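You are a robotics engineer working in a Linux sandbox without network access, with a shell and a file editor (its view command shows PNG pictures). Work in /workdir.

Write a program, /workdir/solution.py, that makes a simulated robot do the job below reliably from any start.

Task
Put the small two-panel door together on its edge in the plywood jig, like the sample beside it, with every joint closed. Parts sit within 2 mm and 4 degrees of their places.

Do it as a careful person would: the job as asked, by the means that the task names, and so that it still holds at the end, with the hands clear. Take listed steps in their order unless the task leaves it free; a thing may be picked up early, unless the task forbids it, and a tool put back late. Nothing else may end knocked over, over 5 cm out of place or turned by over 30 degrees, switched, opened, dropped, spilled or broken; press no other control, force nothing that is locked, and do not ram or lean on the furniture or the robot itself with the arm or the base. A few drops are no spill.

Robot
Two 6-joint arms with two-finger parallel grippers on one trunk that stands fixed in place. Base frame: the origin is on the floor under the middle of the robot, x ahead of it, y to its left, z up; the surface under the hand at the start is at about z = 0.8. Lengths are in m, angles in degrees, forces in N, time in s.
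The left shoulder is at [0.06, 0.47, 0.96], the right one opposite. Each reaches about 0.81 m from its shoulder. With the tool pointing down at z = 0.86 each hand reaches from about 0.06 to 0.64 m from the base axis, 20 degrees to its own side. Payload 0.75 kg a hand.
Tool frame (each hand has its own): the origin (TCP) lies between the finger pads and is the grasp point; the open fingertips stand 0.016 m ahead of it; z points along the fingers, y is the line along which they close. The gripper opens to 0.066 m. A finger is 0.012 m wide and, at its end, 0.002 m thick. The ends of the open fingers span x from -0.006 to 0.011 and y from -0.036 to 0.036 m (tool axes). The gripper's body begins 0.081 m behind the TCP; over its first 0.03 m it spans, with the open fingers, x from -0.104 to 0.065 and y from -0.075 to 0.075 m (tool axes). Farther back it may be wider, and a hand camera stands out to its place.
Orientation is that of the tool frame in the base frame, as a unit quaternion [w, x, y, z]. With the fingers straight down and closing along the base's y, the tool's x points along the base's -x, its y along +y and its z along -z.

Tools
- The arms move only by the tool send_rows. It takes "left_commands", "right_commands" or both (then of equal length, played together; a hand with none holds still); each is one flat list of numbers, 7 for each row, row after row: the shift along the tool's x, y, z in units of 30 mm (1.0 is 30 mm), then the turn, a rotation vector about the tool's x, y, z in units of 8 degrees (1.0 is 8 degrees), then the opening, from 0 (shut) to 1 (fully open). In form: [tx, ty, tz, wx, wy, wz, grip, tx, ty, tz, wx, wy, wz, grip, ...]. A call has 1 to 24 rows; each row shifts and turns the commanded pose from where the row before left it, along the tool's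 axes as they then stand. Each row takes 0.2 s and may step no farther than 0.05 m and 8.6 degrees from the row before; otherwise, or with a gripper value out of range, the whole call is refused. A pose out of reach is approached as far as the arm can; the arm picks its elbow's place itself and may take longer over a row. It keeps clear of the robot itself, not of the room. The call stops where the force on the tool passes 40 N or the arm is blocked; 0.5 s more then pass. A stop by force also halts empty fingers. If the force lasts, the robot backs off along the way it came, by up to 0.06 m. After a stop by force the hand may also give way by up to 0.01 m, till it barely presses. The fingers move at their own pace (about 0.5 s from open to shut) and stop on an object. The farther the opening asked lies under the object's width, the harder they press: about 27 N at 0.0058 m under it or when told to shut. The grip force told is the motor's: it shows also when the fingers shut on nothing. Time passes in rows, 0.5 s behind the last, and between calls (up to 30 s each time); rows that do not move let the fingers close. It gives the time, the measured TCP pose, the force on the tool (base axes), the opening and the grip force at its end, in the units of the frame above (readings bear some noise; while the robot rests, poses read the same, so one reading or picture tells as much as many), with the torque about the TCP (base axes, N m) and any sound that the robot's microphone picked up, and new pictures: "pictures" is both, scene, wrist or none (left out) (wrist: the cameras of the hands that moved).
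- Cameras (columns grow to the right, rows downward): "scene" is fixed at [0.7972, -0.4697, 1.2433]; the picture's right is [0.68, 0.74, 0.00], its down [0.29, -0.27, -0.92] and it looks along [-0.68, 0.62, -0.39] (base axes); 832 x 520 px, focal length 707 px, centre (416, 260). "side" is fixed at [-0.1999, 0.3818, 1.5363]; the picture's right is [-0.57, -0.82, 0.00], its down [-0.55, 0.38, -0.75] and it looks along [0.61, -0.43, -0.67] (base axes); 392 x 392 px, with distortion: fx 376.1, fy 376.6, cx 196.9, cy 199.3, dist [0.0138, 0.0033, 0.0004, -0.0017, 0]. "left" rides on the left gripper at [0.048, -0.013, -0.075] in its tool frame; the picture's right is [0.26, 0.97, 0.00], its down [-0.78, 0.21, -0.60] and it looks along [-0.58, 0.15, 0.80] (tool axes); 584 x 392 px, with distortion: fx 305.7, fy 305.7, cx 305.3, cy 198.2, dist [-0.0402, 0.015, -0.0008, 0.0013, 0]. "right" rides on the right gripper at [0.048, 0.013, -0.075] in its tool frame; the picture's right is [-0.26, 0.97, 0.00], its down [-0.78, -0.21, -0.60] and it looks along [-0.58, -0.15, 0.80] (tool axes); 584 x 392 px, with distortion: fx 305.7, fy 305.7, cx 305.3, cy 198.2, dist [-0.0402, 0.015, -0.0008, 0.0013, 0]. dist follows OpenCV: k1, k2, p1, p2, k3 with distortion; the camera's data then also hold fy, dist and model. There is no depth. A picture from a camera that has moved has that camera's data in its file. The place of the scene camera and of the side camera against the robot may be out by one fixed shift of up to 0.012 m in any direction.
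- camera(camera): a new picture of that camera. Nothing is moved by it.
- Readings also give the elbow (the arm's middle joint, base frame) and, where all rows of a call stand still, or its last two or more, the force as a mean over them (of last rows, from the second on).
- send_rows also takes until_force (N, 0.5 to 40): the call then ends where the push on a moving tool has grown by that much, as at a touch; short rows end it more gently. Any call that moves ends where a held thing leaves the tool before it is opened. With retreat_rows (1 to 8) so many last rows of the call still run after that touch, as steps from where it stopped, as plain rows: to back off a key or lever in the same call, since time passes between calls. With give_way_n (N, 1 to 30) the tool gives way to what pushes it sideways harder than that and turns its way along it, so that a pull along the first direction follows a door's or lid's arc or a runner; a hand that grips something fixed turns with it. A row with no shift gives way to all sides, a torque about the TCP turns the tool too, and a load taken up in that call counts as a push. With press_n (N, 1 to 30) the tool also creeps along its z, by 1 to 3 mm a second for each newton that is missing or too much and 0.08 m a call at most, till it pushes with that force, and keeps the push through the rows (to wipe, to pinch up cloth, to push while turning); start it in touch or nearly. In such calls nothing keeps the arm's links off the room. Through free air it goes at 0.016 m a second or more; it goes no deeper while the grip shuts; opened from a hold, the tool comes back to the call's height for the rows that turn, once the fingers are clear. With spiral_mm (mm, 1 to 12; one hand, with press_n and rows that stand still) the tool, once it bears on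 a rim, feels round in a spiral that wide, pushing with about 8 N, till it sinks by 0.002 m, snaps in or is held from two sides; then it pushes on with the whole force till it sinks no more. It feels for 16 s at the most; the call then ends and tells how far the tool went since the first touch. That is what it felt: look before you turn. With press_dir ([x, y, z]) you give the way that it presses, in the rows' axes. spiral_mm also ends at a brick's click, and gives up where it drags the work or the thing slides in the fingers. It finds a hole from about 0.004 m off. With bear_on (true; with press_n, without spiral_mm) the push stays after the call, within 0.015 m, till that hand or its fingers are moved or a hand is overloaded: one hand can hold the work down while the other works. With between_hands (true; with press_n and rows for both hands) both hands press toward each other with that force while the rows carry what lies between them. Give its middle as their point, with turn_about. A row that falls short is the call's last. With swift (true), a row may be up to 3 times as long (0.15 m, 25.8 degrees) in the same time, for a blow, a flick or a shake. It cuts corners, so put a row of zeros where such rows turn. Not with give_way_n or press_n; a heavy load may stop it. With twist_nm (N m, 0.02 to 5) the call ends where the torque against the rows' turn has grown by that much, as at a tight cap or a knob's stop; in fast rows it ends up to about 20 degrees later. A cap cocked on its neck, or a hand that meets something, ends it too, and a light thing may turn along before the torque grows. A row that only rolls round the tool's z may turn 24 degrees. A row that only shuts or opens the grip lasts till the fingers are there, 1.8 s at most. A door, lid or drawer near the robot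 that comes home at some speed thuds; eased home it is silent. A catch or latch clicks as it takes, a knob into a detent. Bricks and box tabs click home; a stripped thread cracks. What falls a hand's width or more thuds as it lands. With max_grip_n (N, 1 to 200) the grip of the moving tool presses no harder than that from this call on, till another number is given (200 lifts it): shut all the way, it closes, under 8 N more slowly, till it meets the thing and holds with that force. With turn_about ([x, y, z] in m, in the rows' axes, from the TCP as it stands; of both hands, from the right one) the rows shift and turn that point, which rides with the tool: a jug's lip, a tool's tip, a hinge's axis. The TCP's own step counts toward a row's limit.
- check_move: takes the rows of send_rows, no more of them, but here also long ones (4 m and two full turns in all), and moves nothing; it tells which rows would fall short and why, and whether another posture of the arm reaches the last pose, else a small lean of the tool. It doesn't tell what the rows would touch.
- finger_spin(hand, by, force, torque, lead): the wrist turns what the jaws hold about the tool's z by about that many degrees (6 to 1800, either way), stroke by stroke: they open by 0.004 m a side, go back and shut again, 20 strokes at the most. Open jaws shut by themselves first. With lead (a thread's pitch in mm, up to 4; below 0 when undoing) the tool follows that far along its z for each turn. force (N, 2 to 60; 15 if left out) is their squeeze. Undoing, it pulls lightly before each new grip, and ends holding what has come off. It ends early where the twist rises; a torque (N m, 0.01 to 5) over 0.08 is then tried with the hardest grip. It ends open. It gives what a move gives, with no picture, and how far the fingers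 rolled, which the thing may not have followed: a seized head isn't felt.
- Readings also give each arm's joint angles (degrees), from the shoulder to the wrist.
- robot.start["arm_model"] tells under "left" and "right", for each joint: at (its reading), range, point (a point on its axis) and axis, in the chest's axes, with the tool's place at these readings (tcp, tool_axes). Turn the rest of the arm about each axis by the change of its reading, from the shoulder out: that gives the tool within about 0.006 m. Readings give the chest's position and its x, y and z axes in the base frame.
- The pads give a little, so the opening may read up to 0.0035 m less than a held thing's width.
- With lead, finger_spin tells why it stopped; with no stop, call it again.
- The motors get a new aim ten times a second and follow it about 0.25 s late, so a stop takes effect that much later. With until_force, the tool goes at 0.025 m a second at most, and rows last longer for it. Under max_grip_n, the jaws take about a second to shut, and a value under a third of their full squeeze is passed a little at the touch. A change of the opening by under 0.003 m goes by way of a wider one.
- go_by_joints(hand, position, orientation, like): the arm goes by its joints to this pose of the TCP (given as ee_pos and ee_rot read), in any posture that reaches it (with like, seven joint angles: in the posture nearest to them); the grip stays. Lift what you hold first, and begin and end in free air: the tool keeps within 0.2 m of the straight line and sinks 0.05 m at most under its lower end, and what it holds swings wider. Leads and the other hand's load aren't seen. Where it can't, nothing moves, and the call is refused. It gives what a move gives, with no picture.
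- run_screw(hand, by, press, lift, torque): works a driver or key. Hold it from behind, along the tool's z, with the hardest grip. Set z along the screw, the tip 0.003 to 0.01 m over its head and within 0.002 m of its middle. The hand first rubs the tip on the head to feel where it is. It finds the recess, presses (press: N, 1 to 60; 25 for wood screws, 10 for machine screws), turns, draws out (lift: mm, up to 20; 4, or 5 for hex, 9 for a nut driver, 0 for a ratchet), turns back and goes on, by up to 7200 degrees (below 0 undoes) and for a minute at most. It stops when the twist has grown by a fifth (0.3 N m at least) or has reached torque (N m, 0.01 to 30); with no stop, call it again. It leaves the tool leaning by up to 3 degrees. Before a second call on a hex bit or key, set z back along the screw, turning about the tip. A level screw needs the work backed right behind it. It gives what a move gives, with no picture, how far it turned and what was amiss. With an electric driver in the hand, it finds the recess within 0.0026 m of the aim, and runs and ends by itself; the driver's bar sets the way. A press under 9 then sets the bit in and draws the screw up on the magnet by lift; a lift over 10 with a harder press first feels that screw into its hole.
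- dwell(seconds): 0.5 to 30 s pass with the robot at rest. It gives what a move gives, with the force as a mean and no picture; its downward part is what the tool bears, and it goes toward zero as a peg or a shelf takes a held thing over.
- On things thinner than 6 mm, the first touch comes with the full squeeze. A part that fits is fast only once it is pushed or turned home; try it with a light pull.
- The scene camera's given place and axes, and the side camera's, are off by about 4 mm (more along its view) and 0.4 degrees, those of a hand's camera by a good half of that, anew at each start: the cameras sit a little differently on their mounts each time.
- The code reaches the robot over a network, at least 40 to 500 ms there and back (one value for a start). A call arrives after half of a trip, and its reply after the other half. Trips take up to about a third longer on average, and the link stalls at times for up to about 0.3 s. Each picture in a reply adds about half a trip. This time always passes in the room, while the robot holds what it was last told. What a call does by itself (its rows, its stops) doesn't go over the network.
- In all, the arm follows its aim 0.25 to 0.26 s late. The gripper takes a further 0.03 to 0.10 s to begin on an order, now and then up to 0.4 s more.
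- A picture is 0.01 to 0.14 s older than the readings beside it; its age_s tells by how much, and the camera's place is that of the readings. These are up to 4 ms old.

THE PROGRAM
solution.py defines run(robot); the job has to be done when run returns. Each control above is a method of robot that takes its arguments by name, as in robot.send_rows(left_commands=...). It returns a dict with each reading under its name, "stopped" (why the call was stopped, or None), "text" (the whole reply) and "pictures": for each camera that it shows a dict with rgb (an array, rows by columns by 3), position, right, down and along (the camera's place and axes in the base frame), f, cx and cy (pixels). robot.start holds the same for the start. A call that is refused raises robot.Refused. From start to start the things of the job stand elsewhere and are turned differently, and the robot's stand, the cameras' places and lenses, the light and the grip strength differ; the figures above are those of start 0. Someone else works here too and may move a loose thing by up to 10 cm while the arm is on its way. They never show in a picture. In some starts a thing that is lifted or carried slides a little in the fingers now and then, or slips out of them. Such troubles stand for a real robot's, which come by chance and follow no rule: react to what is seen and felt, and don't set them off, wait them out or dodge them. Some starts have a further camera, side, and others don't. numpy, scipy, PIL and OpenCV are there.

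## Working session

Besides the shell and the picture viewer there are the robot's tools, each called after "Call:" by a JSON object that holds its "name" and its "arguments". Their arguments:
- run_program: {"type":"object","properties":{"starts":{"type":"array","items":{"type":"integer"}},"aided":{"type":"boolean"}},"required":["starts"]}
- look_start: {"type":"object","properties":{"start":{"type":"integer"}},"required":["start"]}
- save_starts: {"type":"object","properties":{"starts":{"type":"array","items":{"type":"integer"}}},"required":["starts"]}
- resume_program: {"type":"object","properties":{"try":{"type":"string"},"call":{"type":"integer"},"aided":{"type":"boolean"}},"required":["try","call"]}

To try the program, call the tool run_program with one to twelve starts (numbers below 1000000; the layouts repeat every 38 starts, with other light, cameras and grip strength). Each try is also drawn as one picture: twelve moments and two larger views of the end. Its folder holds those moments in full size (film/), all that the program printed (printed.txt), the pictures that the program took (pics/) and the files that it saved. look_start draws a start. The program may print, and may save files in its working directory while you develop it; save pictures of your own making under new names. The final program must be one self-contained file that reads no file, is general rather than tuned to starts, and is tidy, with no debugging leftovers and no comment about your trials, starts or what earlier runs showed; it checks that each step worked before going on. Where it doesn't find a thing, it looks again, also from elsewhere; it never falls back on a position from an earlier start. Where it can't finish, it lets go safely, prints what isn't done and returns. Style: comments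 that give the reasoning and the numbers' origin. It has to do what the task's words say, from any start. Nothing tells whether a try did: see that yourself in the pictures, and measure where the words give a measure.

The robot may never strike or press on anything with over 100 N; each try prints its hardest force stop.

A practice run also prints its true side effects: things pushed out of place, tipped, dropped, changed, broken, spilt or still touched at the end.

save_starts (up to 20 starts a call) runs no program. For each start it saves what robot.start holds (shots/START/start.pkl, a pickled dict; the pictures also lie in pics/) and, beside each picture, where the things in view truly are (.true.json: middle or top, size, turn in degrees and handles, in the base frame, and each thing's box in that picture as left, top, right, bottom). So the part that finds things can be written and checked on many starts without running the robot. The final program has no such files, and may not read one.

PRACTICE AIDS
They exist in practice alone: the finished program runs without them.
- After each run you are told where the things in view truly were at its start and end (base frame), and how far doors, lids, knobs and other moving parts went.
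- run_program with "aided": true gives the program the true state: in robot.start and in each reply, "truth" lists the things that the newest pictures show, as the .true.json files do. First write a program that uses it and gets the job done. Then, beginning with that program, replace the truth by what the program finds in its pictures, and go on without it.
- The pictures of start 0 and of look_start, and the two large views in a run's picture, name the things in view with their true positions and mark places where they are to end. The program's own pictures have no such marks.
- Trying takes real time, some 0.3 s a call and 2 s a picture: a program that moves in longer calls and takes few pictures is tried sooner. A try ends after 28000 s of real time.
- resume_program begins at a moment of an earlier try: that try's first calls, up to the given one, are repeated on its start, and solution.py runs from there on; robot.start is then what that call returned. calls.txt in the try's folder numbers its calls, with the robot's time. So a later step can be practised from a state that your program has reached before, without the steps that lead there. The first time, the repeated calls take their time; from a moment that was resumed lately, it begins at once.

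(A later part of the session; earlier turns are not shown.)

```bash
cd /workdir && cat src/p9_hands.py
```

```text
# --------------------------------------------------------------------------------------
# Taking, handing over, putting in and letting go
# --------------------------------------------------------------------------------------

# Fingers that stand closer than half the thinnest part hold nothing.
EMPTY = 2.5 * MM
# The pads give, so the gap may read this much under the width of what they hold.
GIVE = 3.5 * MM


def slips(part):
    """How a part moves in the fingers: it slides along the pads, and above all it pivots."""
    pivot = np.r_[np.cross(EY, part.local[:3, 3] - PINCH), EY] * 3 * DEG
    return np.r_[np.diag(np.r_[MM, 0.3 * MM, MM, np.full(3, 0.7 * DEG)]), [pivot]]


def see_load(cell, arm, views, size=1.0):
    part = arm.load
    if arm.gap < EMPTY:
        raise Setback(f"the {part.name} has slipped out of the {arm.side} hand")
    if arm.gap > arm.width - GIVE:
        return cell.track(part, views, slips(part) * size, or_colour=True)
    # It has slid so far that the fingers have closed on a tongue or a tenon.
    found = cell.track(part, views, slips(part) * 8)
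    arm.width = arm.gap if found else arm.width
    return found


def close_on(cell, arm, part, G, width):
    """Brings the hand before the part, sees that it is there, and takes hold of it."""
    giver = arm.mate if arm.mate.load is part else None
    before, obstacles = backed(part.T @ G, APPROACH), cell.obstacles() + arm.mate.solids()
    # The wider the fingers stand, the more of the part the hand's camera sees between them.
    arm.opening = next((gap for gap in np.linspace(OPEN, width + 2 * PLAY, 4)
                        if distance(apply(before, finger_points(gap)), obstacles).min() > 8 * MM),
                       width + 2 * PLAY)
    views = cell.views(cell.travel(arm, arm.reading_for(before), pictures="both"))
    if not (see_load(cell, giver, views) if giver else cell.still_there(part, views)):
        raise Setback(f"the {part.name} is not where it was")
    weigh_grooves(cell, part, views)
    goal = part.T @ G
    if np.linalg.norm(step_to(arm.T, backed(goal, APPROACH))[:3]) > 15 * MM:
        raise Setback(f"the {part.name} has moved")
    arm.set_fingers(width + 2 * PLAY)
    arm.slide(backed(goal, 0.8 * APPROACH), goal, pace=8 * MM)
    # Off the middle, one finger would shove the part before the other meets it.
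    if (np.abs(step_to(arm.T, goal)[:3] @ goal[:3, :3]) > np.array([2.5, 1.5, 2]) * MM).any():
        arm.slide(goal)
    trace("grasp", part, arm.side, step_to(arm.T, goal)[:3] @ goal[:3, :3] * 1000, goal[:3, 2], apply(G, PINCH[None]) * 1000, width * 1000)
    arm.set_fingers(0)
    if not -GIVE < arm.gap - width < 3 * MM:
        let_go(arm)
        if not giver:
            cell.lose(part)
        raise Setback(f"the {arm.side} hand missed the {part.name}")
    part.attach(arm.tool)
    part.fade(1, slips(part))
    arm.load, arm.width = part, width


def let_go(arm):
    """Opens the fingers a little, and draws them back the way they came."""
    if arm.load and arm.load.parent is arm.tool:
        arm.load.attach(None)
    arm.load = None
    if arm.opening == 0:
        arm.set_fingers(arm.gap + 2 * PLAY + MM)
    arm.slide(backed(arm.T, APPROACH), pace=8 * MM)


def lower_and_let_go(arm):
    """Goes straight down until the arm is held up, and lets go there. A step presses with 5 N."""
    for _ in range(30):
        height = arm.T[2, 3]
        arm.slide(moved(arm.T, -12 * MM * EZ), pace=6 * MM, free=False)
        if arm.T[2, 3] > height - 6 * MM:
            break
    let_go(arm)


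def pick_up(cell, arm, part, G, width, rise):
    cell.park(arm.mate)
    close_on(cell, arm, part, G, width)
    views = cell.views(arm.slide(moved(arm.T, rise * EZ), pictures="both"))
    found = see_load(cell, arm, views)
    # A part that hangs in the fingers no one knows how is not carried about. One that has
    # come out of a slot has had no room to turn.
    if arm.gap < width - GIVE or not (found or part.snug):
        lower_and_let_go(arm)
        if part.snug:
            cell.lose(part)
        raise Setback(f"the {part.name} did not come up as it should")
    weigh_grooves(cell, part, views if found else [])
    part.snug = False


def show_side(cell, arm, side):
    """Turns one of the load's narrow sides to the scene camera, and looks for a groove in it."""
    part, view = arm.load, cell.view("scene", cell.robot.start["pictures"]["scene"])
    marks, T, eye = groove_marks(part, side)[0], free_poses(cell, 8000), view.T[:3, 3]
    X, Q = apply(T, marks), arm.reading_for(T @ inverse(part.local))
    facing = (unit(X.mean(1) - T[:, :3, 3]) * unit(eye - X.mean(1))).sum(1)
    cost = np.where((facing > 0.7) & (np.abs(view.project(X) / view.size - 0.5) < 0.47).all((1, 2)),
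                    posture_cost(Q) + 0.5 * np.abs(Q - arm.q).max(1) + 8 * T[:, 2, 3], np.inf)
    cell.park(arm.mate)
    for k in cheapest(cost, 100):
        if arm.clearance(Q[k], arm.points(), cell.obstacles(part)) > 25 * MM \
                and in_sight(eye, X[k], cell.obstacles(part) + arm.solids(Q[k]) + arm.mate.solids()).mean() > 0.5:
            views = cell.views(cell.travel(arm, Q[k], pictures="both"))
            if see_load(cell, arm, views):
                weigh_grooves(cell, part, views)
            return


def hand_over(cell, giver, taking):
    """Passes the load to the other hand, which takes one of the grasps `taking`."""
    part, taker = giver.load, giver.mate
    for k in cheapest(taking.costs + apart_cost(inverse(part.local), giver.width, taking), 12):
        place = meeting(cell, giver, part, taking.poses[k])
        if place is not None:
            break
    else:
        raise Setback(f"the hands find no way to pass the {part.name}")
    cell.park(taker)
    cell.travel(giver, place)
    close_on(cell, taker, part, taking.poses[k], taking.widths[k])
    let_go(giver)
    cell.park(giver)
    see_load(cell, taker, cell.look(taker))


def leave(cell, arm, lying):
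    """Lets the load go, and sees that it has come to lie at about that pose."""
    part = arm.load
    let_go(arm)
    part.put(lying, spread(1, 1))
    if not cell.track(part, cell.look(arm), spread(2, 2)):
        raise Setback(f"the {part.name} is not where it was put down")


def put_down(cell, arm, goal, lying):
    cell.park(arm.mate)
    cell.travel(arm, arm.reading_for(moved(goal, 40 * MM * EZ)))
    arm.slide(moved(goal, -2 * MM * EZ), pace=8 * MM, free=False)
    leave(cell, arm, lying)


def drag(cell, arm, part, G, shift):
    """Draws a part over the bench under the fingertips, which grip it better than the bench does."""
    trace("plan", "drag", part, arm.side, shift * 1000, (part.T @ G)[:3, 2], G[:3, 3] * 1000)
    cell.park(arm.mate)
    close_on(cell, arm, part, G, 0)
    lying, goal = moved(part.T, shift), arm.T[:3, 3] + shift
    # Ten millimetres too far down press with about 4 N. The arm then trails, and makes up for it.
    for gain in (1, 2):
        down = moved(arm.T, -10 * MM * EZ)
        arm.slide(down, moved(down, (goal - down[:3, 3]) * [gain, gain, 0]), pace=6 * MM, free=False)
        trace("dragged", (arm.T[:3, 3] - goal) * 1000)
    leave(cell, arm, lying)


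def withdraw(cell):
    """After a setback, gets bare fingers back from what they are at, and a load up out of it."""
    for arm in cell.arms:
        if arm.load and arm.gap < EMPTY:
            cell.lose(arm.load)
            arm.load = None
    for arm in sorted(cell.arms, key=lambda arm: arm.load is not None):
        obstacles = cell.obstacles(arm.load) + arm.mate.solids()
        with contextlib.suppress(Setback):
            if arm.load:
                rises = np.arange(16)[:, None] * 10 * MM * EZ
                free = distance(apply(moved(arm.T, rises), arm.points()), obstacles).min(1) > 4 * MM
                arm.slide(moved(arm.T, rises[free.argmax()] + 10 * MM * EZ))
            elif arm.clearance(arm.q, arm.points(), obstacles) < 10 * MM:
                let_go(arm)


class Insertion:
    """Puts the load into its place, which has half a millimetre of play and a small lead-in.

    The joints stick and slip by a millimetre or so. So the part is lined up just above each
    opening until it happens to be right, and then lowered by the shoulder alone: the other
    joints stay stuck, and the part lands where it was aimed.
    """

    def __init__(self, cell, arm, seat, goal, neighbours):
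        self.cell, self.arm, self.part, self.lookers = cell, arm, arm.load, [arm]
        self.seat, self.goal, self.neighbours = seat, goal, neighbours
        # The two lower corners, which have to find the openings.
        half = self.part.shape.half
        self.tips = np.array([[x, 0, -np.sign(goal()[2, 2]) * half[2]] for x in (-seat.span, seat.span)])

    def offsets(self):
        """Where the tips are against their final places."""
        return apply(self.part.T, self.tips) - apply(self.goal(), self.tips)

    def height(self):
        return self.offsets()[:, 2].mean()

    def tool_at(self, height, shift=0):
        return moved(self.goal(), height * EZ + shift) @ inverse(self.part.local)

    def see(self, size=1.0):
        views = self.cell.look(*self.lookers)
        for part in self.neighbours:
            self.cell.track(part, views, spread(0.15, 0.2))
        found = see_load(self.cell, self.arm, views, size)
        trace("see", self.part, self.offsets().ravel() * 1000, self.doubt() * 1000)
        return found

    def doubt(self):
        """How well the tips' sideways place against the jig is known."""
        J = np.array([(self.part.jacobian(at) - self.cell.fixtures[0].jacobian(at))[:2]
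                      for at in apply(self.part.T, self.tips)]).reshape(4, -1)
        return np.sqrt(np.diag(J @ self.cell.belief.P @ J.T).max())

    def call_observer(self):
        """Has the other hand look on, from where this one will not come.

        A panel shows its pose best face on and whole; any other part is watched from
        close by, and from across the scene camera's line of sight.
        """
        cell, arm, part, observer = self.cell, self.arm, self.part, self.arm.mate
        if part.shape is PANEL:
            target, near, best = part.T[:3, 3], 0.2, part.T[:3, 1]
        else:
            target, near = apply(part.T, self.tips).mean(0), 0.15
            best = unit(np.cross(target - cell.scene.T[:3, 3], EZ))
        later = [solid for back in (0, APPROACH) for solid in arm.solids(arm.reading_for(backed(self.tool_at(0), back)))]
        Q = cell.viewpoints(observer, target, near, 0.33, 30 * MM)
        Q = Q[observer.clearance(Q, gripper_points(OPEN), later) > 30 * MM][:150]
        marks = np.r_[apply(part.T, part.shape.core), apply(part.T, part.shape.corners)]
        solids, worth = cell.solids(part) + arm.solids(), []
        for tool in observer.pose_at(Q):
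            camera = tool @ observer.camera.local
            eye, local = camera[:3, 3], apply(inverse(camera), marks)
            seen = (np.abs(local[:, :2]) < local[:, 2:] * [0.85, 0.55]).all(1) \
                & in_sight(eye, marks, solids + [(gripper_boxes(OPEN), tool)])
            worth.append(seen.mean() ** 2 * (0.4 + abs(unit(eye - target) @ best)) / np.linalg.norm(eye - target))
        for k in np.argsort(worth)[:-4:-1]:
            if (path := cell.route(observer, Q[k], 25 * MM)) is not None:
                observer.follow(path)
                self.lookers = [arm, observer]
                trace("observer", worth[k], len(Q), (observer.camera.T[:3, 3] - target) * 1000)
                return

    def enter(self, level, shift):
        """Lines the tips up over the opening at that height, and tries whether they go in."""
        arm = self.arm
        shoulder = arm.base.T[:3, 3]
        swing = np.cross(arm.base.T[:3, :3] @ links(arm.q + arm.joints.offsets)[3][1],
                         apply(self.goal(), self.tips).mean(0) + level * EZ - shoulder)
        drift = swing / -swing[2] * [1, 1, 0]
        for tolerance in np.array([0.6, 0.7, 0.9, 1.2, np.inf]) * MM:
            offsets = self.offsets()
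            above = offsets[:, 2:] - level
            miss = np.abs(offsets + drift * (above + MM) - shift)[:, :2].max()
            if miss < tolerance and (tolerance == np.inf or above.max() < 9 * MM):
                break
            arm.slide(self.tool_at(level + 4.5 * MM, shift - drift * 5.5 * MM), pace=6 * MM)
        # Eight millimetres too far make about 4 N, too little to turn the part in the fingers.
        arm.follow([arm.q + np.eye(6)[1] * (above.mean() + 8 * MM) / -swing[2]], 4 * MM, free=False)
        trace("peck", self.part, level * 1000, tolerance * 1000, miss * 1000, above.ravel() * 1000, (self.height() - level) * 1000)
        return self.height() < level - 2.5 * MM

    def push_home(self):
        """Lowers the part in steps that press with 10 N at most, and jiggles it where it catches."""
        arm, stalls = self.arm, 0
        for _ in range(12):
            target = max(self.height() - 22 * MM, -5 * MM)
            arm.slide(self.tool_at(target), pace=5 * MM, free=False)
            if self.height() > max(target + 7 * MM, 2 * MM):
                stalls += 1
                target = self.height() - 8 * MM
                sways = [way * size * (1.5 + stalls) * MM for way in (EX, EY) for size in (1, -1)]
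                arm.slide(*[self.tool_at(target, sway) for sway in sways + [0]], pace=4 * MM, free=False)
            trace("push", self.part, target * 1000, self.offsets().ravel() * 1000, stalls)
            if self.height() < 2 * MM or stalls > 2:
                break

    def is_in(self, slack):
        """Whether both tips are within `slack` of their depth.

        A stile or rail that catches turns in the fingers, which only pictures show. A panel
        has no room for that, and little of it shows; so for it the arm's word is enough.
        """
        def within(depth):
            return self.offsets()[:, 2].max() < depth and np.abs(self.offsets()[:, :2]).max() < 4 * MM

        return (self.part.shape is PANEL and within(2.5 * MM)) or (self.see() and within(slack))

    def run(self, begun):
        """Ends with the part home and still held. If `begun`, it stands in its seat already."""
        arm, cell, seat, top = self.arm, self.cell, self.seat, self.seat.levels[0]
        cell.park(arm.mate)
        if not begun:
            cell.travel(arm, arm.reading_for(self.tool_at(top + 16 * MM)))
        if self.part.shape is PANEL:
            self.call_observer()
        jams = 0
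        for attempt in range(10):
            found = self.see()
            # Where it doesn't go in, the pictures may mislead; then they are taken from elsewhere.
            if not found or attempt % 3 == 2 or (len(self.lookers) == 1 and self.doubt() > 0.5 * MM):
                self.call_observer()
                if not self.see(0.3 if found else 1):
                    raise Setback(f"the {self.part.name} is not to be made out in the hand")
            # Should the pictures be out by the same amount each time, chance makes up for it.
            shift = cell.rng.normal(size=3) * [1, 1, 0] * 0.15 * MM * min(attempt, 5)
            if (begun and attempt == 0) or all(self.enter(level, shift) for level in seat.levels):
                self.push_home()
                if self.is_in(seat.slack + jams * MM):
                    return
                jams += 1
            arm.slide(moved(arm.T, max(top + 7 * MM - self.offsets()[:, 2].min(), 5 * MM) * EZ), pace=6 * MM)
            if jams > 2:
                break
        # It may be a groove that is not where it was thought to be.
        for part in [self.part] + self.neighbours:
            part.grooves = part.grooves.clip(-1, 1)
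        raise Setback(f"the {self.part.name} does not go in")
```

```bash
cd /workdir && cat src/pa_job.py
```

```text
# --------------------------------------------------------------------------------------
# The job
# --------------------------------------------------------------------------------------

# A part's place in a fixture's axes. Parts go in by stages. `levels` are the heights over the
# place at which the part meets an opening, with tips `span` to either side of its middle.
# A part that is caught somewhere stands 7 mm proud or more; within `slack` it is home.
Seat = collections.namedtuple("Seat", "name stage kind turn fixture place levels span slack")
*SEATS, FAR_SLOT, NEAR_SLOT = [
    Seat(*head, tuple(np.multiply(place, MM)), tuple(np.multiply(levels, MM)), span * MM, slack * MM)
    for *head, place, levels, span, slack in (
        ("bottom stile", 0, STILE, 0, 0, (0, 0, 29.5), (15.6,), 125, 2.5),
        ("cross rail", 1, CROSS_RAIL, 0, 0, (0, 0, 97), (19,), 9, 3),
        ("left rail", 1, END_RAIL, 3, 0, (112.5, 0, 97), (19,), 9, 3),
        ("right rail", 1, END_RAIL, 0, 0, (-112.5, 0, 97), (19,), 9, 3),
        ("left panel", 2, PANEL, 0, 0, (56, 0, 96.5), (127, 108), 45, 4.5),
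        ("right panel", 2, PANEL, 0, 0, (-56, 0, 96.5), (127, 108), 45, 4.5),
        ("top stile", 3, STILE, 1, 0, (0, 0, 164.6), (19,), 112, 1.5),
        ("racked panel", 0, PANEL, 0, 1, (0, -28, 61.5), (31.8, 19.5), 45, 9),
        ("racked panel", 0, PANEL, 0, 1, (0, 28, 61.5), (31.8, 19.5), 45, 9))]
# What a handover costs in the units of the grasp costs.
HANDOVER = 3.0


def nearest_turn(part, T):
    """Of the turns that leave the part the same, the one that brings the pose T nearest to it."""
    return min(SYMMETRIES.get(part.kind, HALF_TURNS), key=lambda turn: np.linalg.norm(step_to(T @ turn, part.T)[3:]))


def misfit(part, T):
    return step_to(T @ nearest_turn(part, T), part.T)


class Job:
    def __init__(self, robot):
        self.cell, self.seated, self.redone = Cell(robot), {}, collections.Counter()
        self.unsure, self.inspected = True, False
        # How many more times the part in hand is taken to its seat before it is put away.
        self.chances = 0

    # ---- What lies where

    def begin(self):
        cell = self.cell
        set_up(cell)
        kinds = [("stile", STILE_BLANK)] * 2 + [("rail", RAIL_BLANK)] * 3
        cell.lost = [Thing(cell.belief, name, blank, np.eye(4), spread(0, 0)) for name, blank in kinds]
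        # The panels are looked for in the two slots of their rack first.
        for slot in (FAR_SLOT, NEAR_SLOT):
            cell.parts.append(Thing(cell.belief, "panel", PANEL, np.eye(4), spread(0, 0)))
            self.assume_in(cell.parts[-1], slot, np.eye(4))

    def take_stock(self, plan):
        """Looks things over: checks the known parts, searches for the others, reviews the seats."""
        cell = self.cell
        views = survey(cell, plan)
        for part in list(cell.parts):
            if not cell.still_there(part, views):
                cell.lose(part)
        # A part that slips as it is lifted or put in mostly falls back into its slot.
        for seat in self.open_seats() + [FAR_SLOT, NEAR_SLOT]:
            for part in [part for part in cell.lost if part.name in seat.name][:1]:
                self.assume_in(part, seat, np.eye(4))
                part.fade(1, spread(1.5, 1.5))
                confirm(cell, part, views)
        find_parts(cell, views)
        if cell.lost:
            views += survey(cell, outskirts(cell))
            find_parts(cell, views)
        for part in cell.parts:
            weigh_grooves(cell, part, views)
        sort_parts(cell)
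        self.seated = {seat: part for seat, part in self.seated.items()
                       if part in cell.parts and part.snug and self.is_begun(part, seat)}
        # Nothing is built on a missing bottom stile, and the top one goes on last.
        if SEATS[0] not in self.seated:
            self.seated = {}
        elif len(self.seated) < len(SEATS) or not self.will_do(self.seated[SEATS[-1]], SEATS[-1]):
            self.seated.pop(SEATS[-1], None)
        trace("stock", cell.parts, cell.lost, [seat.name for seat in self.seated])

    def place_of(self, seat):
        """The seat's pose; the door stands where the bottom stile has come to lie in the jig."""
        base = self.cell.fixtures[seat.fixture].T
        if seat.stage and SEATS[0] in self.seated:
            play = np.array([MM, MM, 0, 0, 0, 0.45 * DEG])
            base = nudge(base, misfit(self.seated[SEATS[0]], self.place_of(SEATS[0])).clip(-play, play))
        return base @ pose(p=seat.place) @ HALF_TURNS[seat.turn]

    def assume_in(self, part, seat, turn):
        """Takes the part to stand in the seat, give or take its play, until pictures say more."""
        fixture = self.cell.fixtures[seat.fixture]
        part.put(inverse(fixture.T) @ self.place_of(seat) @ turn, spread(0.5, 0.4), fixture)
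        part.attach(None)
        part.snug = True

    def is_begun(self, part, seat):
        """Whether the part stands in the seat, if proud or leaning as far as the jig lets it."""
        step = np.abs(misfit(part, self.place_of(seat)))
        return part.kind is seat.kind and step[:2].max() < 4 * MM + 0.13 * seat.place[2] \
            and step[2] < 10 * MM and step[3:].max() < 10 * DEG

    def is_home(self, part, seat):
        step = misfit(part, self.place_of(seat))
        proud = step[2] + abs(step[3:] @ self.place_of(seat)[:3, 1]) * seat.span
        return max(proud, *np.abs(step[:2]) - 0.5 * MM) < seat.slack and np.abs(step[3:]).max() < 4 * DEG

    def will_do(self, part, seat):
        """A part that still isn't home after two more goes is left so."""
        return self.is_home(part, seat) or (self.redone[seat] >= 2 and self.is_begun(part, seat))

    def open_seats(self):
        empty = [seat for seat in SEATS if seat not in self.seated]
        return [seat for seat in empty if seat.stage == empty[0].stage]

    def loose_parts(self):
        return [part for part in self.cell.parts if part not in self.seated.values()]

    def in_the_way(self, part, T, rise, margin):
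        """The loose parts that the part would come near on its way up from the pose T."""
        swept = [(part.shape.bulk, moved(T, height * EZ)) for height in np.arange(5 * MM, rise, 8 * MM)]
        return [other for other in self.loose_parts() if other is not part
                and distance(apply(other.T, other.shape.skin), swept).min() < margin]

    # ---- Choosing what to do

    def lift_for(self, part):
        """Enough to get the part out of whatever it stands in."""
        x, y, _ = np.abs(apply(inverse(self.cell.fixtures[0].T), part.T[None, :3, 3])[0])
        return 135 * MM if part.shape is PANEL and x < 0.13 and y < 0.02 else LIFT

    def taking_costs(self, arm, part, lenient):
        return holding_costs(self.cell, arm, part, grasps(part.kind), self.lift_for(part), lenient)

    def cornered(self, parts):
        """Those of the parts that no hand will get at once the door stands beside them."""
        with self.cell.keeping_off(SAMPLE.bulk), self.cell.without(self.cell.parts):
            return [part for part in parts if not in_reach(self.cell, part)]

    def placing_costs(self, arm, part, seat, choice, lenient=0):
        """For each of the part's like poses in the seat, and each grasp."""
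        return np.array([reach_cost(self.cell, arm, part, self.place_of(seat) @ turn @ choice.poses,
                                    choice.widths, seat.levels[0] + 16 * MM, lenient)
                         for turn in SYMMETRIES[part.kind]])

    def onward(self, arm, part, seats):
        """Grasps for the arm to take the part over with: such as place it, else such as pass it back."""
        choice = grasps(part.kind)
        placing = np.min([self.placing_costs(arm, part, seat, choice).min(0) for seat in seats], 0)
        return joined([some(choice, choice.costs + placing, 200, self.cell.rng),
                       some(choice, choice.costs + 8, 100, self.cell.rng)])

    def best_start(self, part, seat, lenient):
        """The cheapest way to pick the part up for the seat: its cost, the arm and the grasp."""
        choice, best = grasps(part.kind), (np.inf, None, None, None)
        taking = {arm: self.taking_costs(arm, part, lenient) for arm in self.cell.arms}
        for arm, cost in taking.items():
            # Chance keeps a grasp that has failed from being tried over and over.
            cost = cost + self.placing_costs(arm, part, seat, choice).min(0) + self.cell.rng.uniform(0, 0.2, len(cost))
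            if cost.min() < best[0]:
                best = cost.min(), arm, choice.poses[cost.argmin()], choice.widths[cost.argmin()]
        for arm, cost in taking.items():
            if cost.min() + HANDOVER + 0.5 < best[0]:
                onward = self.onward(arm.mate, part, [seat])
                for G, width, first in zip(*some(choice, cost, 14, self.cell.rng)):
                    total = first + HANDOVER + min(20, (onward.costs + apart_cost(G, width, onward)).min())
                    if total < best[0]:
                        best = total, arm, G, width
        return best

    def advance(self, seats):
        """Takes up a part for one of these seats, or one that is or will be in the way."""
        cell, loose, self.chances = self.cell, self.loose_parts(), 2
        pairs = [(seat, part) for seat, part in itertools.product(seats, loose) if part.kind is seat.kind]
        if not pairs:
            raise Setback(f"no {seats[0].name} is to be found")
        for seat, part in pairs:
            if self.is_begun(part, seat):
                return self.settle(part, seat)
        # The bottom stile stands too low to corner anything, so rails may wait for their turn.
        cornered = self.cornered([part for part in loose if not part.snug and (seats[0].stage or part.kind is STILE)])
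        for part in cornered:
            if plan := drag_plan(cell, part):
                return drag(cell, *plan)
        cornered = [part for part in cornered if in_reach(cell, part, 2)]
        for lenient in (0, 2):
            options = []
            for seat, part in pairs:
                blocking = self.in_the_way(part, part.T, LIFT, -MM) \
                    + self.in_the_way(part, self.place_of(seat), seat.levels[0] + 30 * MM, 3 * MM)
                with cell.without(blocking):
                    cost, *start = self.best_start(part, seat, lenient)
                blocking = blocking or [other for other in cornered if other is not part]
                options.append((cost + 4 * len(blocking), seat, part, start, blocking))
            cost, seat, part, (arm, G, width), blocking = min(options, key=lambda option: option[0])
            trace("plan", seat.name, part, cost, arm and arm.side, blocking, cornered)
            if np.isfinite(cost):
                if blocking:
                    return self.take_away(max(blocking, key=lambda other: other.T[2, 3]))
                return pick_up(cell, arm, part, G, width, self.lift_for(part))
        return self.open_up(part, seat)

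    def open_up(self, part, seat):
        """No hand gets at the part: moves it, or what hinders the hands, even out of a like seat."""
        cell = self.cell
        if plan := drag_plan(cell, part):
            return drag(cell, *plan)
        others = [other for other in self.loose_parts() if other is not part and not other.snug] \
            + [other for taken, other in self.seated.items() if taken.stage == seat.stage]
        others.sort(key=lambda other: distance(apply(other.T, other.shape.skin), [part.solid], 1).min())
        for count in range(1, len(others) + 1):
            with cell.without(others[:count]):
                helps = in_reach(cell, part, 2) or drag_plan(cell, part)
            if helps:
                return self.take_away(others[count - 1])
        raise Setback(f"no hand gets at the {part.name}")

    def plain_grasps(self, part, count):
        """The best few ways to take hold of the part, wherever it is to go: cost, arm, grasp, width."""
        for lenient in (0, 2):
            starts = [(cost, arm, G, width) for arm in self.cell.arms for G, width, cost in zip(*some(
                grasps(part.kind), self.taking_costs(arm, part, lenient), count, self.cell.rng))]
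            if starts:
                return sorted(starts, key=lambda start: start[0])
        raise Setback(f"no hand gets at the {part.name}")

    # ---- Doing it

    def take_away(self, part):
        """Picks up a part that is in the way, if possible so that it can be put down as it is held."""
        if plan := drag_plan(self.cell, part):
            return drag(self.cell, *plan)
        _, arm, G, width = min(self.plain_grasps(part, 5), key=lambda start: start[0] + min(
            10, resting_place(self.cell, start[1], part, *start[2:])[0]))
        self.seated, self.chances = {seat: other for seat, other in self.seated.items() if other is not part}, 0
        pick_up(self.cell, arm, part, G, width, self.lift_for(part))

    def put_away(self, arm):
        """Lays the load on the bench. A panel goes back into its rack: flat, no hand could take it."""
        cell, part = self.cell, arm.load
        if part.shape is PANEL:
            return self.deliver(arm, [slot for slot in (FAR_SLOT, NEAR_SLOT) if not any(
                self.is_begun(other, slot) for other in cell.parts if other is not part)])
        for _ in range(3):
            cost, *place = resting_place(cell, arm, part, inverse(part.local), arm.width)
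            if np.isfinite(cost):
                return put_down(cell, arm, *place)
            hand_over(cell, arm, grasps(part.kind))
            arm = arm.mate
        raise Setback(f"no place is found for the {part.name}")

    def identify(self, arm):
        """Makes sure which part the load is, and which way round."""
        part = arm.load
        for _ in range(4):
            if part.shape is not part.kind:
                show_side(self.cell, arm, (1, -1)[(np.abs(part.grooves) + self.cell.rng.random(2)).argmin()])
                sort_parts(self.cell)

    def deliver(self, arm, seats):
        """Puts the load into one of these seats, by way of the other hand if need be."""
        part = arm.load
        for _ in range(4):
            held = Grasps(inverse(part.local)[None], np.array([arm.width]), None)
            costs = np.array([self.placing_costs(arm, part, seat, held, lenient=2)[:, 0] for seat in seats])
            trace("deliver", arm.side, [seat.name for seat in seats], costs.ravel())
            if np.isfinite(costs.min()):
                seat, turn = np.unravel_index(costs.argmin(), costs.shape)
                return self.insert(arm, seats[seat], SYMMETRIES[part.kind][turn], begun=False)
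            hand_over(self.cell, arm, self.onward(arm.mate, part, seats))
            arm = arm.mate
        raise Setback(f"no hand can bring the {part.name} to its place")

    def settle(self, part, seat):
        """Takes hold of a part that stands in its seat but isn't home, and eases it home."""
        trace("plan", "settle", seat.name, part)
        if self.will_do(part, seat):
            self.seated[seat], part.snug = part, True
            return
        self.redone[seat] += 1
        _, arm, G, width = self.plain_grasps(part, 1)[0]
        self.cell.park(arm.mate)
        close_on(self.cell, arm, part, G, width)
        self.chances = 1
        self.insert(arm, seat, nearest_turn(part, self.place_of(seat)), begun=True)

    def insert(self, arm, seat, turn, begun):
        cell, part = self.cell, arm.load
        neighbours = [other for below, other in self.seated.items() if below.stage == min(seat.stage - 1, 1)]
        insertion = Insertion(cell, arm, seat, lambda: self.place_of(seat) @ turn, neighbours)
        insertion.run(begun)
        let_go(arm)
        self.assume_in(part, seat, turn)
        if not cell.still_there(part, cell.look(*insertion.lookers)):
            raise Setback(f"the {seat.name} has not stayed in its place")
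        if seat in SEATS and self.will_do(part, seat):
            self.seated[seat] = part
        trace("placed", seat.name, part, seat in self.seated)

    def inspect(self):
        """The top stile lies down on the rails' shoulders only if every joint under it is closed."""
        cell, top = self.cell, self.seated[SEATS[-1]]
        if not (cell.still_there(top, survey(cell, round_the_door(cell))) and self.will_do(top, SEATS[-1])):
            raise Setback("the door is not square and closed")
        self.inspected = True

    def next_step(self):
        """Does whatever is due; gives False when nothing is."""
        cell = self.cell
        holder = next((arm for arm in cell.arms if arm.load), None)
        if holder:
            self.chances -= 1
            sort_parts(cell)
            if self.chances >= 0:
                self.identify(holder)
            seats = [seat for seat in self.open_seats() if seat.kind is holder.load.kind]
            if seats and self.chances >= 0:
                self.deliver(holder, seats)
            else:
                self.put_away(holder)
        elif self.unsure:
            self.take_stock(whole_bench(cell))
            self.unsure = False
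        elif self.open_seats():
            self.inspected = False
            self.advance(self.open_seats())
        elif not self.inspected:
            self.inspect()
        else:
            return False
        return True

    def work(self):
        """A clean job takes 16 steps; a dozen setbacks mean that it will not get done."""
        setbacks = 0
        for _ in range(80):
            try:
                if not self.next_step():
                    return
            except Setback as setback:
                print(f"Setback: {setback}.")
                trace("SETBACK", setback)
                withdraw(self.cell)
                self.unsure, setbacks = True, setbacks + 1
                if setbacks > 12:
                    return

    def finish(self):
        """Leaves the hands empty and clear, and says what is not done."""
        cell = self.cell
        for arm in cell.arms * 2:
            try:
                if arm.load:
                    self.put_away(arm)
            except Setback:
                withdraw(cell)
        for arm in cell.arms:
            with contextlib.suppress(Setback):
                if arm.load:
                    lower_and_let_go(arm)
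                cell.park(arm)
        missing = [seat.name for seat in SEATS if seat not in self.seated
                   or (seat is SEATS[-1] and not self.is_home(self.seated[seat], seat))]
        print(f"Not done; not in place: {', '.join(missing)}." if missing else "The door is together.")


def run(robot):
    job = Job(robot)
    try:
        job.begin()
    except Setback as setback:
        print(f"Nothing is done: {setback}.")
        return
    job.work()
    job.finish()
```

```bash
cd /workdir && cat src/p5_cell.py src/p4_arm.py
```

```text
# --------------------------------------------------------------------------------------
# The work cell: looking at things and moving among them
# --------------------------------------------------------------------------------------

# In the base frame (mm): the bench top, and the robot's own table, pole and arm bases.
ROOM = np.array([box(3000, 3000, (700, 800)), box((-500, 168), 1500, (700, 834)),
                 box((-200, 0), 140, (700, 2000)),
                 box((-60, 165), (-570, -370), (700, 990)), box((-60, 165), (370, 570), (700, 990))])
# The bench's near edge runs along the jig, this far from its middle.
BENCH_EDGE = 0.2
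PARKED = np.array([-10, -25, 95, 0, 100, 0]) * DEG


class Cell:
    def __init__(self, robot):
        self.robot, self.belief, self.rng = robot, Belief(), np.random.default_rng(0)
        self.left, self.right = self.arms = [Arm(robot, self.belief, side) for side in ("left", "right")]
        self.left.mate, self.right.mate = self.right, self.left
        self.scene = Frame(self.belief, camera_pose(robot.start["pictures"]["scene"]), spread(8, 0.5))
        self.cameras = {"scene": self.scene, **{arm.side: arm.camera for arm in self.arms}}
        self.fixtures, self.parts, self.lost, self.around = [], [], [], []
        self.spare = itertools.cycle([Frame(self.belief, np.eye(4), spread(0, 0)) for _ in range(20)])

    @property
    def furniture(self):
        """The room, and then what stands round the station and is known against the jig."""
        return [(ROOM, np.eye(4))] + [(boxes, self.fixtures[0].T) for boxes in self.around]

    def keep(self, camera):
        """A frame that stays where the camera is now."""
        frame = next(self.spare)
        frame.put(np.eye(4), spread(0, 0), camera)
        frame.attach(None)
        return frame

    def lose(self, part):
        self.parts.remove(part)
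        self.lost.append(part)
        part.put(np.eye(4), spread(0, 0))
        part.shape = part.kind = part.blank
        part.snug, part.grooves = False, np.zeros(2)

    def solids(self, *left_out):
        """What may hide a part from view."""
        things = [thing for thing in self.fixtures + self.parts if thing not in left_out]
        return [thing.solid for thing in things] + self.furniture[1:2]

    def obstacles(self, *left_out):
        things = [thing for thing in self.fixtures + self.parts if thing not in left_out]
        return self.furniture + [(thing.shape.bulk, thing.T) for thing in things]

    @contextlib.contextmanager
    def keeping_off(self, boxes):
        """Plans as if these boxes, given in the jig's axes, were in the way."""
        self.around.append(boxes)
        try:
            yield
        finally:
            self.around.pop()

    @contextlib.contextmanager
    def without(self, gone):
        """Plans as if these parts were out of the way."""
        parts, self.parts = self.parts, [part for part in self.parts if part not in gone]
        try:
            yield
        finally:
            self.parts = parts

    def inland(self, X):
        """How far the points X are from the bench's near edge."""
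        return BENCH_EDGE - apply(inverse(self.fixtures[0].T), X)[..., 1]

    def view(self, name, picture):
        robot = grown([solid for arm in self.arms for solid in arm.solids()], 3 * MM)
        return View(picture, self.cameras[name], robot)

    def snapshot(self, name):
        return self.view(name, self.robot.camera(camera=name)["pictures"][name])

    def match(self, frame, pairs, least, fewest=20):
        """Fits the pairs, searching over the frame's pose. Keeps a fit that finds enough edges."""
        saved = self.belief.save()
        share, count = fit(self.belief, pairs, self.solids, search(frame, pairs, self.solids(), self.rng))
        if share < least or count < fewest:
            self.belief.restore(saved)
        return share * (count >= fewest)

    def track(self, part, views, modes, or_colour=False):
        """Finds a part again that may have moved by these modes, or by several times as much.

        With `or_colour`, a part whose edges are unclear is taken to be there if its colour is.
        """
        dark = part.shape.wood == "walnut"
        # A wider search has to do clearly better, the more so where it could hide faint edges
        # in a neighbour. A panel seen edge-on is no ground for one.
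        lead = 0.12 if part.snug else 0.08 if dark else 0.03
        facing = max(abs(unit(view.T[:3, 3] - part.T[:3, 3]) @ part.T[:3, 1]) for view in views)
        saved, best, shares = self.belief.save(), None, []
        for size in (1,) if dark and facing < 0.45 else (1, 3, 6):
            part.fade(1, modes * size)
            shares.append(self.match(part, [(view, part) for view in views], 0))
            if best is None or shares[-1] > best[0] + lead:
                best = shares[-1], self.belief.save()
            self.belief.restore(saved)
            if best[0] > min(1 - lead, 0.92 if dark else 0.85):
                break
        self.belief.restore(best[1])
        trace("track", part, shares, best[0] > part.shape.least, self.coloured(part, views))
        # Shade and glare take some of the colour; what stands in a slot has the benefit of that doubt.
        colour = 0.55 if part.snug else 0.85
        if best[0] > part.shape.least or (or_colour and best[0] > 0.55 and self.coloured(part, views) > colour):
            return True
        self.belief.restore(saved)
        if not or_colour:
            return False
        part.fade(1, modes)
        # Maple has clear edges; where under half of them show, the colour is another part's.
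        return (dark or not 0 < shares[0] < 0.5) and self.coloured(part, views) > colour

    def coloured(self, part, views, unseen=1.0):
        """The share of the part's place that has its wood's colour; `unseen` if little is in sight."""
        X = apply(part.T, part.shape.core)
        odds = np.concatenate([view.colour_odds(part.shape.wood)[view.pixel(view.project(X))[1]]
                               [view.sees(X, self.solids(part))] for view in views])
        return np.mean(odds > -0.7) if len(odds) > 8 else unseen

    def still_there(self, part, views):
        """Checks on a part that no hand holds. In a slot it can hardly do more than lean."""
        if not part.snug:
            return self.track(part, views, spread(1, 1))
        along = part.T[:3, 0] * 0.6 * DEG
        lean = np.r_[np.cross(along, (part.T[2, 3] - BENCH) * EZ), along]
        return self.track(part, views, np.r_[np.diag(spread(0.3, 0.2)), [lean]], or_colour=True)

    def locate(self, arm, view, least):
        """Places a hand's camera by the fixtures in its picture.

        A search may end on a half-right fit, so a poor one is run again. If many edges are in
        sight and none fit, the arm's offsets have been learnt wrongly, and are learnt anew.
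        """
        saved = kept = self.belief.save()
        best, pairs = 0, [(view, thing) for thing in self.fixtures]
        for doubt, fewest, needed in ((0, 20, least), (0, 100, least), (0.25, 100, 0.85), (0.6, 100, 0.85)):
            if best <= (0 if doubt else 0.9):
                self.belief.restore(saved)
                arm.distrust(doubt)
                share = self.match(arm.camera, pairs, 0, fewest)
                if share > max(best, needed):
                    best, kept = share, self.belief.save()
                    trace("RELEARNT" if doubt else "located", arm.side, doubt, fewest, share)
        self.belief.restore(kept)

    def views(self, reply, least=0.65):
        views = {name: self.view(name, reply["pictures"][name]) for name in self.cameras if name in reply["pictures"]}
        for arm in self.arms:
            if arm.side in views:
                self.locate(arm, views[arm.side], least)
        return list(views.values())

    def look(self, *arms, pictures="both"):
        """Pictures come with a row of standing still, and so with readings of the same moment."""
        still = {arm.side + "_commands": [0] * 6 + [min(1, arm.opened / OPEN)] for arm in arms}
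        reply = self.robot.send_rows(**still, pictures=pictures)
        for arm in self.arms:
            arm.read(reply)
        return self.views(reply)

    def route(self, arm, goal, margin):
        """A clear way to the joint readings `goal`, by random trees grown from both its ends."""
        obstacles = self.obstacles(arm.load) + arm.mate.solids()
        points, ends, rng = arm.points(), np.array([arm.q, goal]), self.rng
        at_ends = arm.clearance(ends, points, obstacles)

        def over_bench(Q):
            return self.inland((arm.pose_at(Q) @ arm.load.local)[:, :3, 3])

        def clear(a, b):
            Q = np.linspace(a, b, int(np.abs(b - a).sum() / (4 * DEG)) + 2)
            # Near its ends the way may be as tight as they are.
            growth = np.abs(Q[:, None] - ends).max(-1) * 0.1 * strict ** 2
            needed = np.minimum(margin * strict, (at_ends - MM + growth).min(1))
            if arm.load and over_bench(Q).min() < min(40 * MM, *over_bench(ends) - 5 * MM):
                return False
            return all((arm.clearance(Q[k], points, obstacles) > needed[k]).all()
                       for k in (slice(2, None, 5), slice(None)))

        trees = [[[end]] for end in ends]
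        for n, strict in enumerate(np.linspace(1, 0.4, 900)):
            tree, way = trees[n % 2], trees[n % 2][rng.integers(len(trees[n % 2]))]
            # Steps lead mostly up or back from the work: of the tool as it is, or of the joints.
            T, size = arm.pose_at(way[-1]), rng.random() * (n > 0)
            if rng.random() < 0.6:
                q = arm.reading_for(backed(moved(T, size * rng.normal((0, 0, 0.1), 0.04)), size * rng.uniform(0, 0.08)))
            else:
                q = way[-1] + size * rng.normal([0, -25, 5, 0, 5, 0], [12, 15, 20, 25, 20, 25]) * DEG
            if n and (leeway(q) < 0 or not clear(way[-1], q)):
                continue
            tree.append(way + [q] if n else way)
            other = min(trees[1 - n % 2], key=lambda way: np.abs(way[-1] - q).sum() * rng.uniform(1, 2))
            if clear(tree[-1][-1], other[-1]):
                path = (tree[-1] + other[::-1])[::1 - 2 * (n % 2)]
                for k in range(len(path) - 2, 0, -1):
                    if clear(path[k - 1], path[k + 1]):
                        del path[k]
                return path[1:]
        return None

    def travel(self, arm, goal, margin=25 * MM, pictures=None):
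        path = self.route(arm, goal, margin)
        if path is None:
            raise Setback(f"the {arm.side} arm has no clear way")
        return arm.follow(path, pictures=pictures)

    def park(self, arm):
        if np.abs(arm.q - PARKED * arm.signs).max() > 5 * DEG:
            arm.opening = 0 if arm.load else OPEN
            self.travel(arm, PARKED * arm.signs)

    def viewpoints(self, arm, target, near, far, margin):
        """Clear, reachable joint readings at which the hand's camera has the target in sight."""
        toward = unit(self.rng.normal(size=(8000, 3)))
        toward[:, 2] = -np.abs(toward[:, 2])
        right = unit(np.cross(toward, self.rng.normal(size=toward.shape)))
        # The fingers hide the lower half of the picture, so the target goes above its middle.
        R = np.stack([right, np.cross(toward, right), toward], -1) @ rot(-11 * DEG * EX)
        eye = target - toward * self.rng.uniform(near, far, (len(R), 1))
        Q = arm.reading_for(pose(R, eye) @ inverse(arm.camera.local))
        Q = Q[(leeway(Q) > 3 * DEG) & (np.abs(Q[:, 3]) < 100 * DEG)][:500]
        return Q[arm.clearance(Q, gripper_points(OPEN), self.obstacles() + arm.mate.solids()) > margin]


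# --------------------------------------------------------------------------------------
# One arm: where it truly is, and how to get it to a pose in spite of its friction
# --------------------------------------------------------------------------------------

# Fitted to how far the readings trail their commands: each joint's sag in degrees per metre
# of lever of upper arm, forearm and hand, and its friction with no load on it.
SAG = np.array([[0, 0, 0], [2.8, 1.7, 0.7], [0, 1.1, 0.3], [0, 0, 1.2], [0, 0, 1.1], [0, 0, 0]]) * DEG
FRICTION = np.array([0.22, 0.26, 0.21, 0.17, 0.15, 0.16]) * DEG


def sag(q):
    elbow, wrist, tool, axes = links(q)
    return (np.cross(SAG @ [elbow, wrist - elbow, tool[:3, 3] - wrist], -EZ) * axes).sum(1)


def rows_between(a, b):
    """Joint angles from a to b in rows of at most 48 mm and 8.4 degrees."""
    step = (step_to(forward(a), forward(b)) / spread(48, 8.4)).reshape(2, 3)
    if np.linalg.norm(step, axis=1).max() < 1:
        return [b]
    return rows_between(a, (a + b) / 2) + rows_between((a + b) / 2, b)


class Arm:
    """The readings miss the true pose by offsets of the base, the joints and the camera's mount.

    The filter learns those from the pictures. What then remains (about 0.25 mm and 0.07
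    degrees) is the `tool` frame's own error, which is drawn anew as the arm moves on.
    """

    def __init__(self, robot, belief, side):
        self.robot, self.side, start = robot, side, robot.start
        self.signs = np.array([1, 1, 1, 1, 1, 1] if side == "right" else [-1, 1, 1, -1, 1, -1])
        self.nominal = pose(p=np.add(start["chest position"], start["arm_model"][side]["point"][1]))
        self.base = Frame(belief, self.nominal, spread(0, 0))
        self.joints = Joints(belief, np.eye(4), spread(0, 0), self.base)
        self.tool = Frame(belief, np.eye(4), spread(0, 0), self.joints)
        self.read(start)
        mount = inverse(self.nominal @ forward(self.q)) @ camera_pose(start["pictures"][side])
        self.camera = Frame(belief, mount, spread(0, 0), self.tool)
        self.distrust(1)
        self.opening = self.opened = self.width = OPEN
        self.load = self.mate = None
        # The commanded pose's error, each joint's bias, and factors on its sag and friction.
        self.trim = np.zeros(24)
        self.doubt = np.diag(np.r_[np.zeros(6), np.full(6, 0.1 * DEG), np.full(12, 0.25)] ** 2)
        self.guess_aim(spread(3, 0.4))

    @property
    def q(self):
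        return self.joints.q

    @property
    def T(self):
        return self.tool.T

    def distrust(self, share):
        """Adds that share of how far off the base, the joints and the mount may be at a start."""
        self.base.fade(1, share * np.r_[10 * MM, 6 * MM, 6 * MM, np.full(3, 0.6 * DEG)])
        self.joints.fade(1, share * np.array([1, 1, 1, 2.5, 2.5, 2]) * DEG)
        self.camera.fade(1, share * spread(4, 0.3))

    def read(self, reply):
        """The joint readings come in steps of 0.1 degrees; the pose reading refines them."""
        q = np.delete(reply[self.side + "_joint angles"], 2) * self.signs * DEG
        turn = Rotation.from_quat(np.roll(reply[self.side + "_ee_rot"], -1)).as_matrix()
        miss = step_to(self.nominal @ forward(q), pose(turn, reply[self.side + "_ee_pos"]))
        J = jacobian(q)
        q = q + J.T @ np.linalg.solve(J @ J.T + np.diag(spread(0.12, 0.08) / (0.035 * DEG)) ** 2, miss)
        self.gap = reply[self.side + "_finger_gap"]
        if (q != self.q).any():
            keep = 0.85 * np.exp(-np.abs(q - self.q).max() / (30 * DEG))
            self.tool.fade(keep, spread(0.25, 0.07) * np.sqrt(1 - keep ** 2))
            self.tool.local = nudge(np.eye(4), keep * step_to(np.eye(4), self.tool.local))
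            self.joints.q = q
            self.joints.correct(0)

    def pose_at(self, q):
        return self.base.T @ forward(q + self.joints.offsets)

    def reading_for(self, T):
        """The joint readings at which the tool truly is at T."""
        return joints_for(inverse(self.base.T) @ T @ inverse(self.tool.local)) - self.joints.offsets

    def solids(self, q=None):
        """The gripper, and the upper arm and forearm as square bars."""
        q = self.q if q is None else q
        solids = [(gripper_boxes(self.gap), self.pose_at(q))]
        elbow, wrist, _, axes = links(q + self.joints.offsets)
        for a, b in ((0 * elbow, elbow), (elbow, wrist)):
            along, r = unit(b - a), LINK_RADIUS
            bar = np.array([[[-r, -r, -r], [np.linalg.norm(b - a) + r, r, r]]])
            solids.append((bar, self.base.T @ pose(np.c_[along, axes[1], np.cross(along, axes[1])], a)))
        return solids

    def points(self):
        """The outline of the gripper and of what it holds, in tool axes."""
        if self.load is None:
            return gripper_points(min(self.opened, self.opening))
        return np.r_[gripper_points(self.gap), apply(self.load.local, self.load.shape.skin)]

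    def clearance(self, Q, points, obstacles):
        """For joint readings Q: how far the forearm and these points of the tool keep off."""
        elbow, wrist, tool, _ = links(Q + self.joints.offsets)
        limb = elbow[..., None, :] + np.linspace(0, 1, 8)[:, None] * (wrist - elbow)[..., None, :]
        return np.minimum(distance(apply(self.base.T @ tool, points), obstacles).min(-1),
                          distance(apply(self.base.T, limb), obstacles, 0.1).min(-1) - LINK_RADIUS)

    def guess_aim(self, sigma):
        """Rows start from the commanded pose, which no reading gives; so it is learnt too."""
        self.aim, self.anchor = self.q - 0.7 * sag(self.q), forward(self.q)[:3, 3]
        self.trim[:6] = self.doubt[:6] = self.doubt[:, :6] = 0
        self.doubt[:6, :6] = np.diag(sigma ** 2)

    def command(self, q, way=0):
        """The command that brings the joints to q going that way, and how `trim` enters it."""
        load = sag(q)
        drag = way * (FRICTION + 0.55 * np.abs(load))
        rigid = np.linalg.solve(jacobian(q), np.r_[lever(forward(q)[:3, 3] - self.anchor), np.eye(6)[3:]])
        terms = np.c_[rigid, np.eye(6), np.diag(load), np.diag(drag)]
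        return q - load + drag + terms @ self.trim, terms

    def send(self, aims, pictures=None):
        """Commands these joint angles. Fingers that are to open wider do so only at the end."""
        path = np.array([row for a, b in zip([self.aim, *aims], aims) for row in rows_between(a, b)])
        openings = np.full(len(path), min(self.opened, self.opening), float)
        openings[-3:] = self.opening
        for k in np.array_split(np.arange(len(path)), (len(path) + 23) // 24):
            T = forward(np.array([self.aim, *path[k]]))
            steps = inverse(T[:-1]) @ T[1:]
            rows = np.c_[steps[:, :3, 3] / (30 * MM),
                         Rotation.from_matrix(steps[:, :3, :3]).as_rotvec() / (8 * DEG),
                         np.clip(openings[k] / OPEN, 0, 1)]
            options = {"pictures": pictures} if pictures and k[-1] == len(path) - 1 else {}
            try:
                reply = self.robot.send_rows(**{self.side + "_commands": rows.ravel().tolist()}, **options)
            except self.robot.Refused as refusal:
                raise Setback(f"a move of the {self.side} arm was refused ({refusal})") from refusal
            self.read(reply)
            self.mate.read(reply)
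            self.aim, self.opened = path[k[-1]], openings[k[-1]]
            if reply["stopped"] or "out of reach" in reply["text"]:
                self.guess_aim(spread(8, 1.5))
                raise Setback(f"the {self.side} arm was stopped ({reply['stopped'] or 'out of reach'})")
        return reply

    def set_fingers(self, opening):
        """Works the fingers, with the arm's command eased to where the arm is."""
        self.opening = opening
        for _ in range(3):
            self.send([self.command(self.q)[0]] * 3)
            if opening == 0 or abs(self.gap - opening) < 3 * MM:
                return
        raise Setback(f"the fingers of the {self.side} hand are hindered")

    def follow(self, path, pace=30 * MM, free=True, pictures=None):
        """Takes the joints along a path of readings, each command as far ahead as they trail.

        In free air, what the joints miss at the end goes into `trim`. The commands then
        end in the middle of the friction, where the arm stays put instead of creeping.
        """
        path = np.array([self.q, *path])
        fine = np.concatenate([path[:1]] + [np.linspace(a, b, 21)[1:] for a, b in zip(path, path[1:])])
        T = forward(fine)
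        steps = [np.linalg.norm(np.diff(T[:, :3, 3], axis=0), axis=1) / pace,
                 np.linalg.norm(np.diff(T[:, :3, :3], axis=0), axis=(1, 2)) / (2 ** 0.5 * 8 * DEG),
                 np.abs(np.diff(fine, axis=0)).max(1) / (10 * DEG)]
        length = np.r_[0, np.cumsum(np.max(steps, 0) + 1e-9)]
        # Rows grow from and shrink to nothing over three rows, so that nothing overshoots.
        count = int(length[-1] + min(2.9, 1 + 2 * length[-1]))
        sizes = np.minimum(3, np.minimum(np.arange(count) + 1, count - np.arange(count)))
        marks = np.cumsum(sizes) / sizes.sum() * length[-1]
        aims, last, way = [], path[0], np.zeros(6)
        for q in np.transpose([np.interp(marks, length, joint) for joint in fine.T]):
            # A joint that breaks free slips by 0.15 degrees or more, so less isn't asked for.
            going = np.abs(q - last) > 0.1 * DEG
            way, last = np.where(going, np.sign(q - last), way), np.where(going, q, last)
            aim, terms = self.command(q, way)
            aims.append(aim)
        if not free:
            return self.send(aims + [aim], pictures)
        reply = self.send(aims + [aim, aim, self.command(q)[0]], pictures)
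        moved_far = np.abs(q - path[0]) > 0.5 * DEG
        self.doubt[6:12, 6:12] += np.diag((0.04 * DEG * moved_far) ** 2)
        noise = np.diag(np.where(moved_far, 0.15 * DEG, np.where(way, 0.3 * DEG, 1)) ** 2)
        gain = self.doubt @ terms.T @ np.linalg.inv(terms @ self.doubt @ terms.T + noise)
        self.trim = self.trim + gain @ np.clip(q - self.q, -2 * DEG, 2 * DEG)
        self.doubt = self.doubt - gain @ terms @ self.doubt
        return reply

    def slide(self, *poses, pace=12 * MM, **options):
        """Goes through these poses along straight lines."""
        shares = np.linspace(0, 1, 7)[1:, None]
        Q = self.reading_for(np.concatenate([nudge(a, shares * step_to(a, b))
                                             for a, b in zip((self.T, *poses), poses)]))
        if leeway(Q).min() < -6 * DEG or np.abs(np.diff([self.q, *Q], axis=0)).max() > 25 * DEG:
            raise Setback(f"the {self.side} arm cannot go straight there")
        return self.follow(Q, pace, **options)
```

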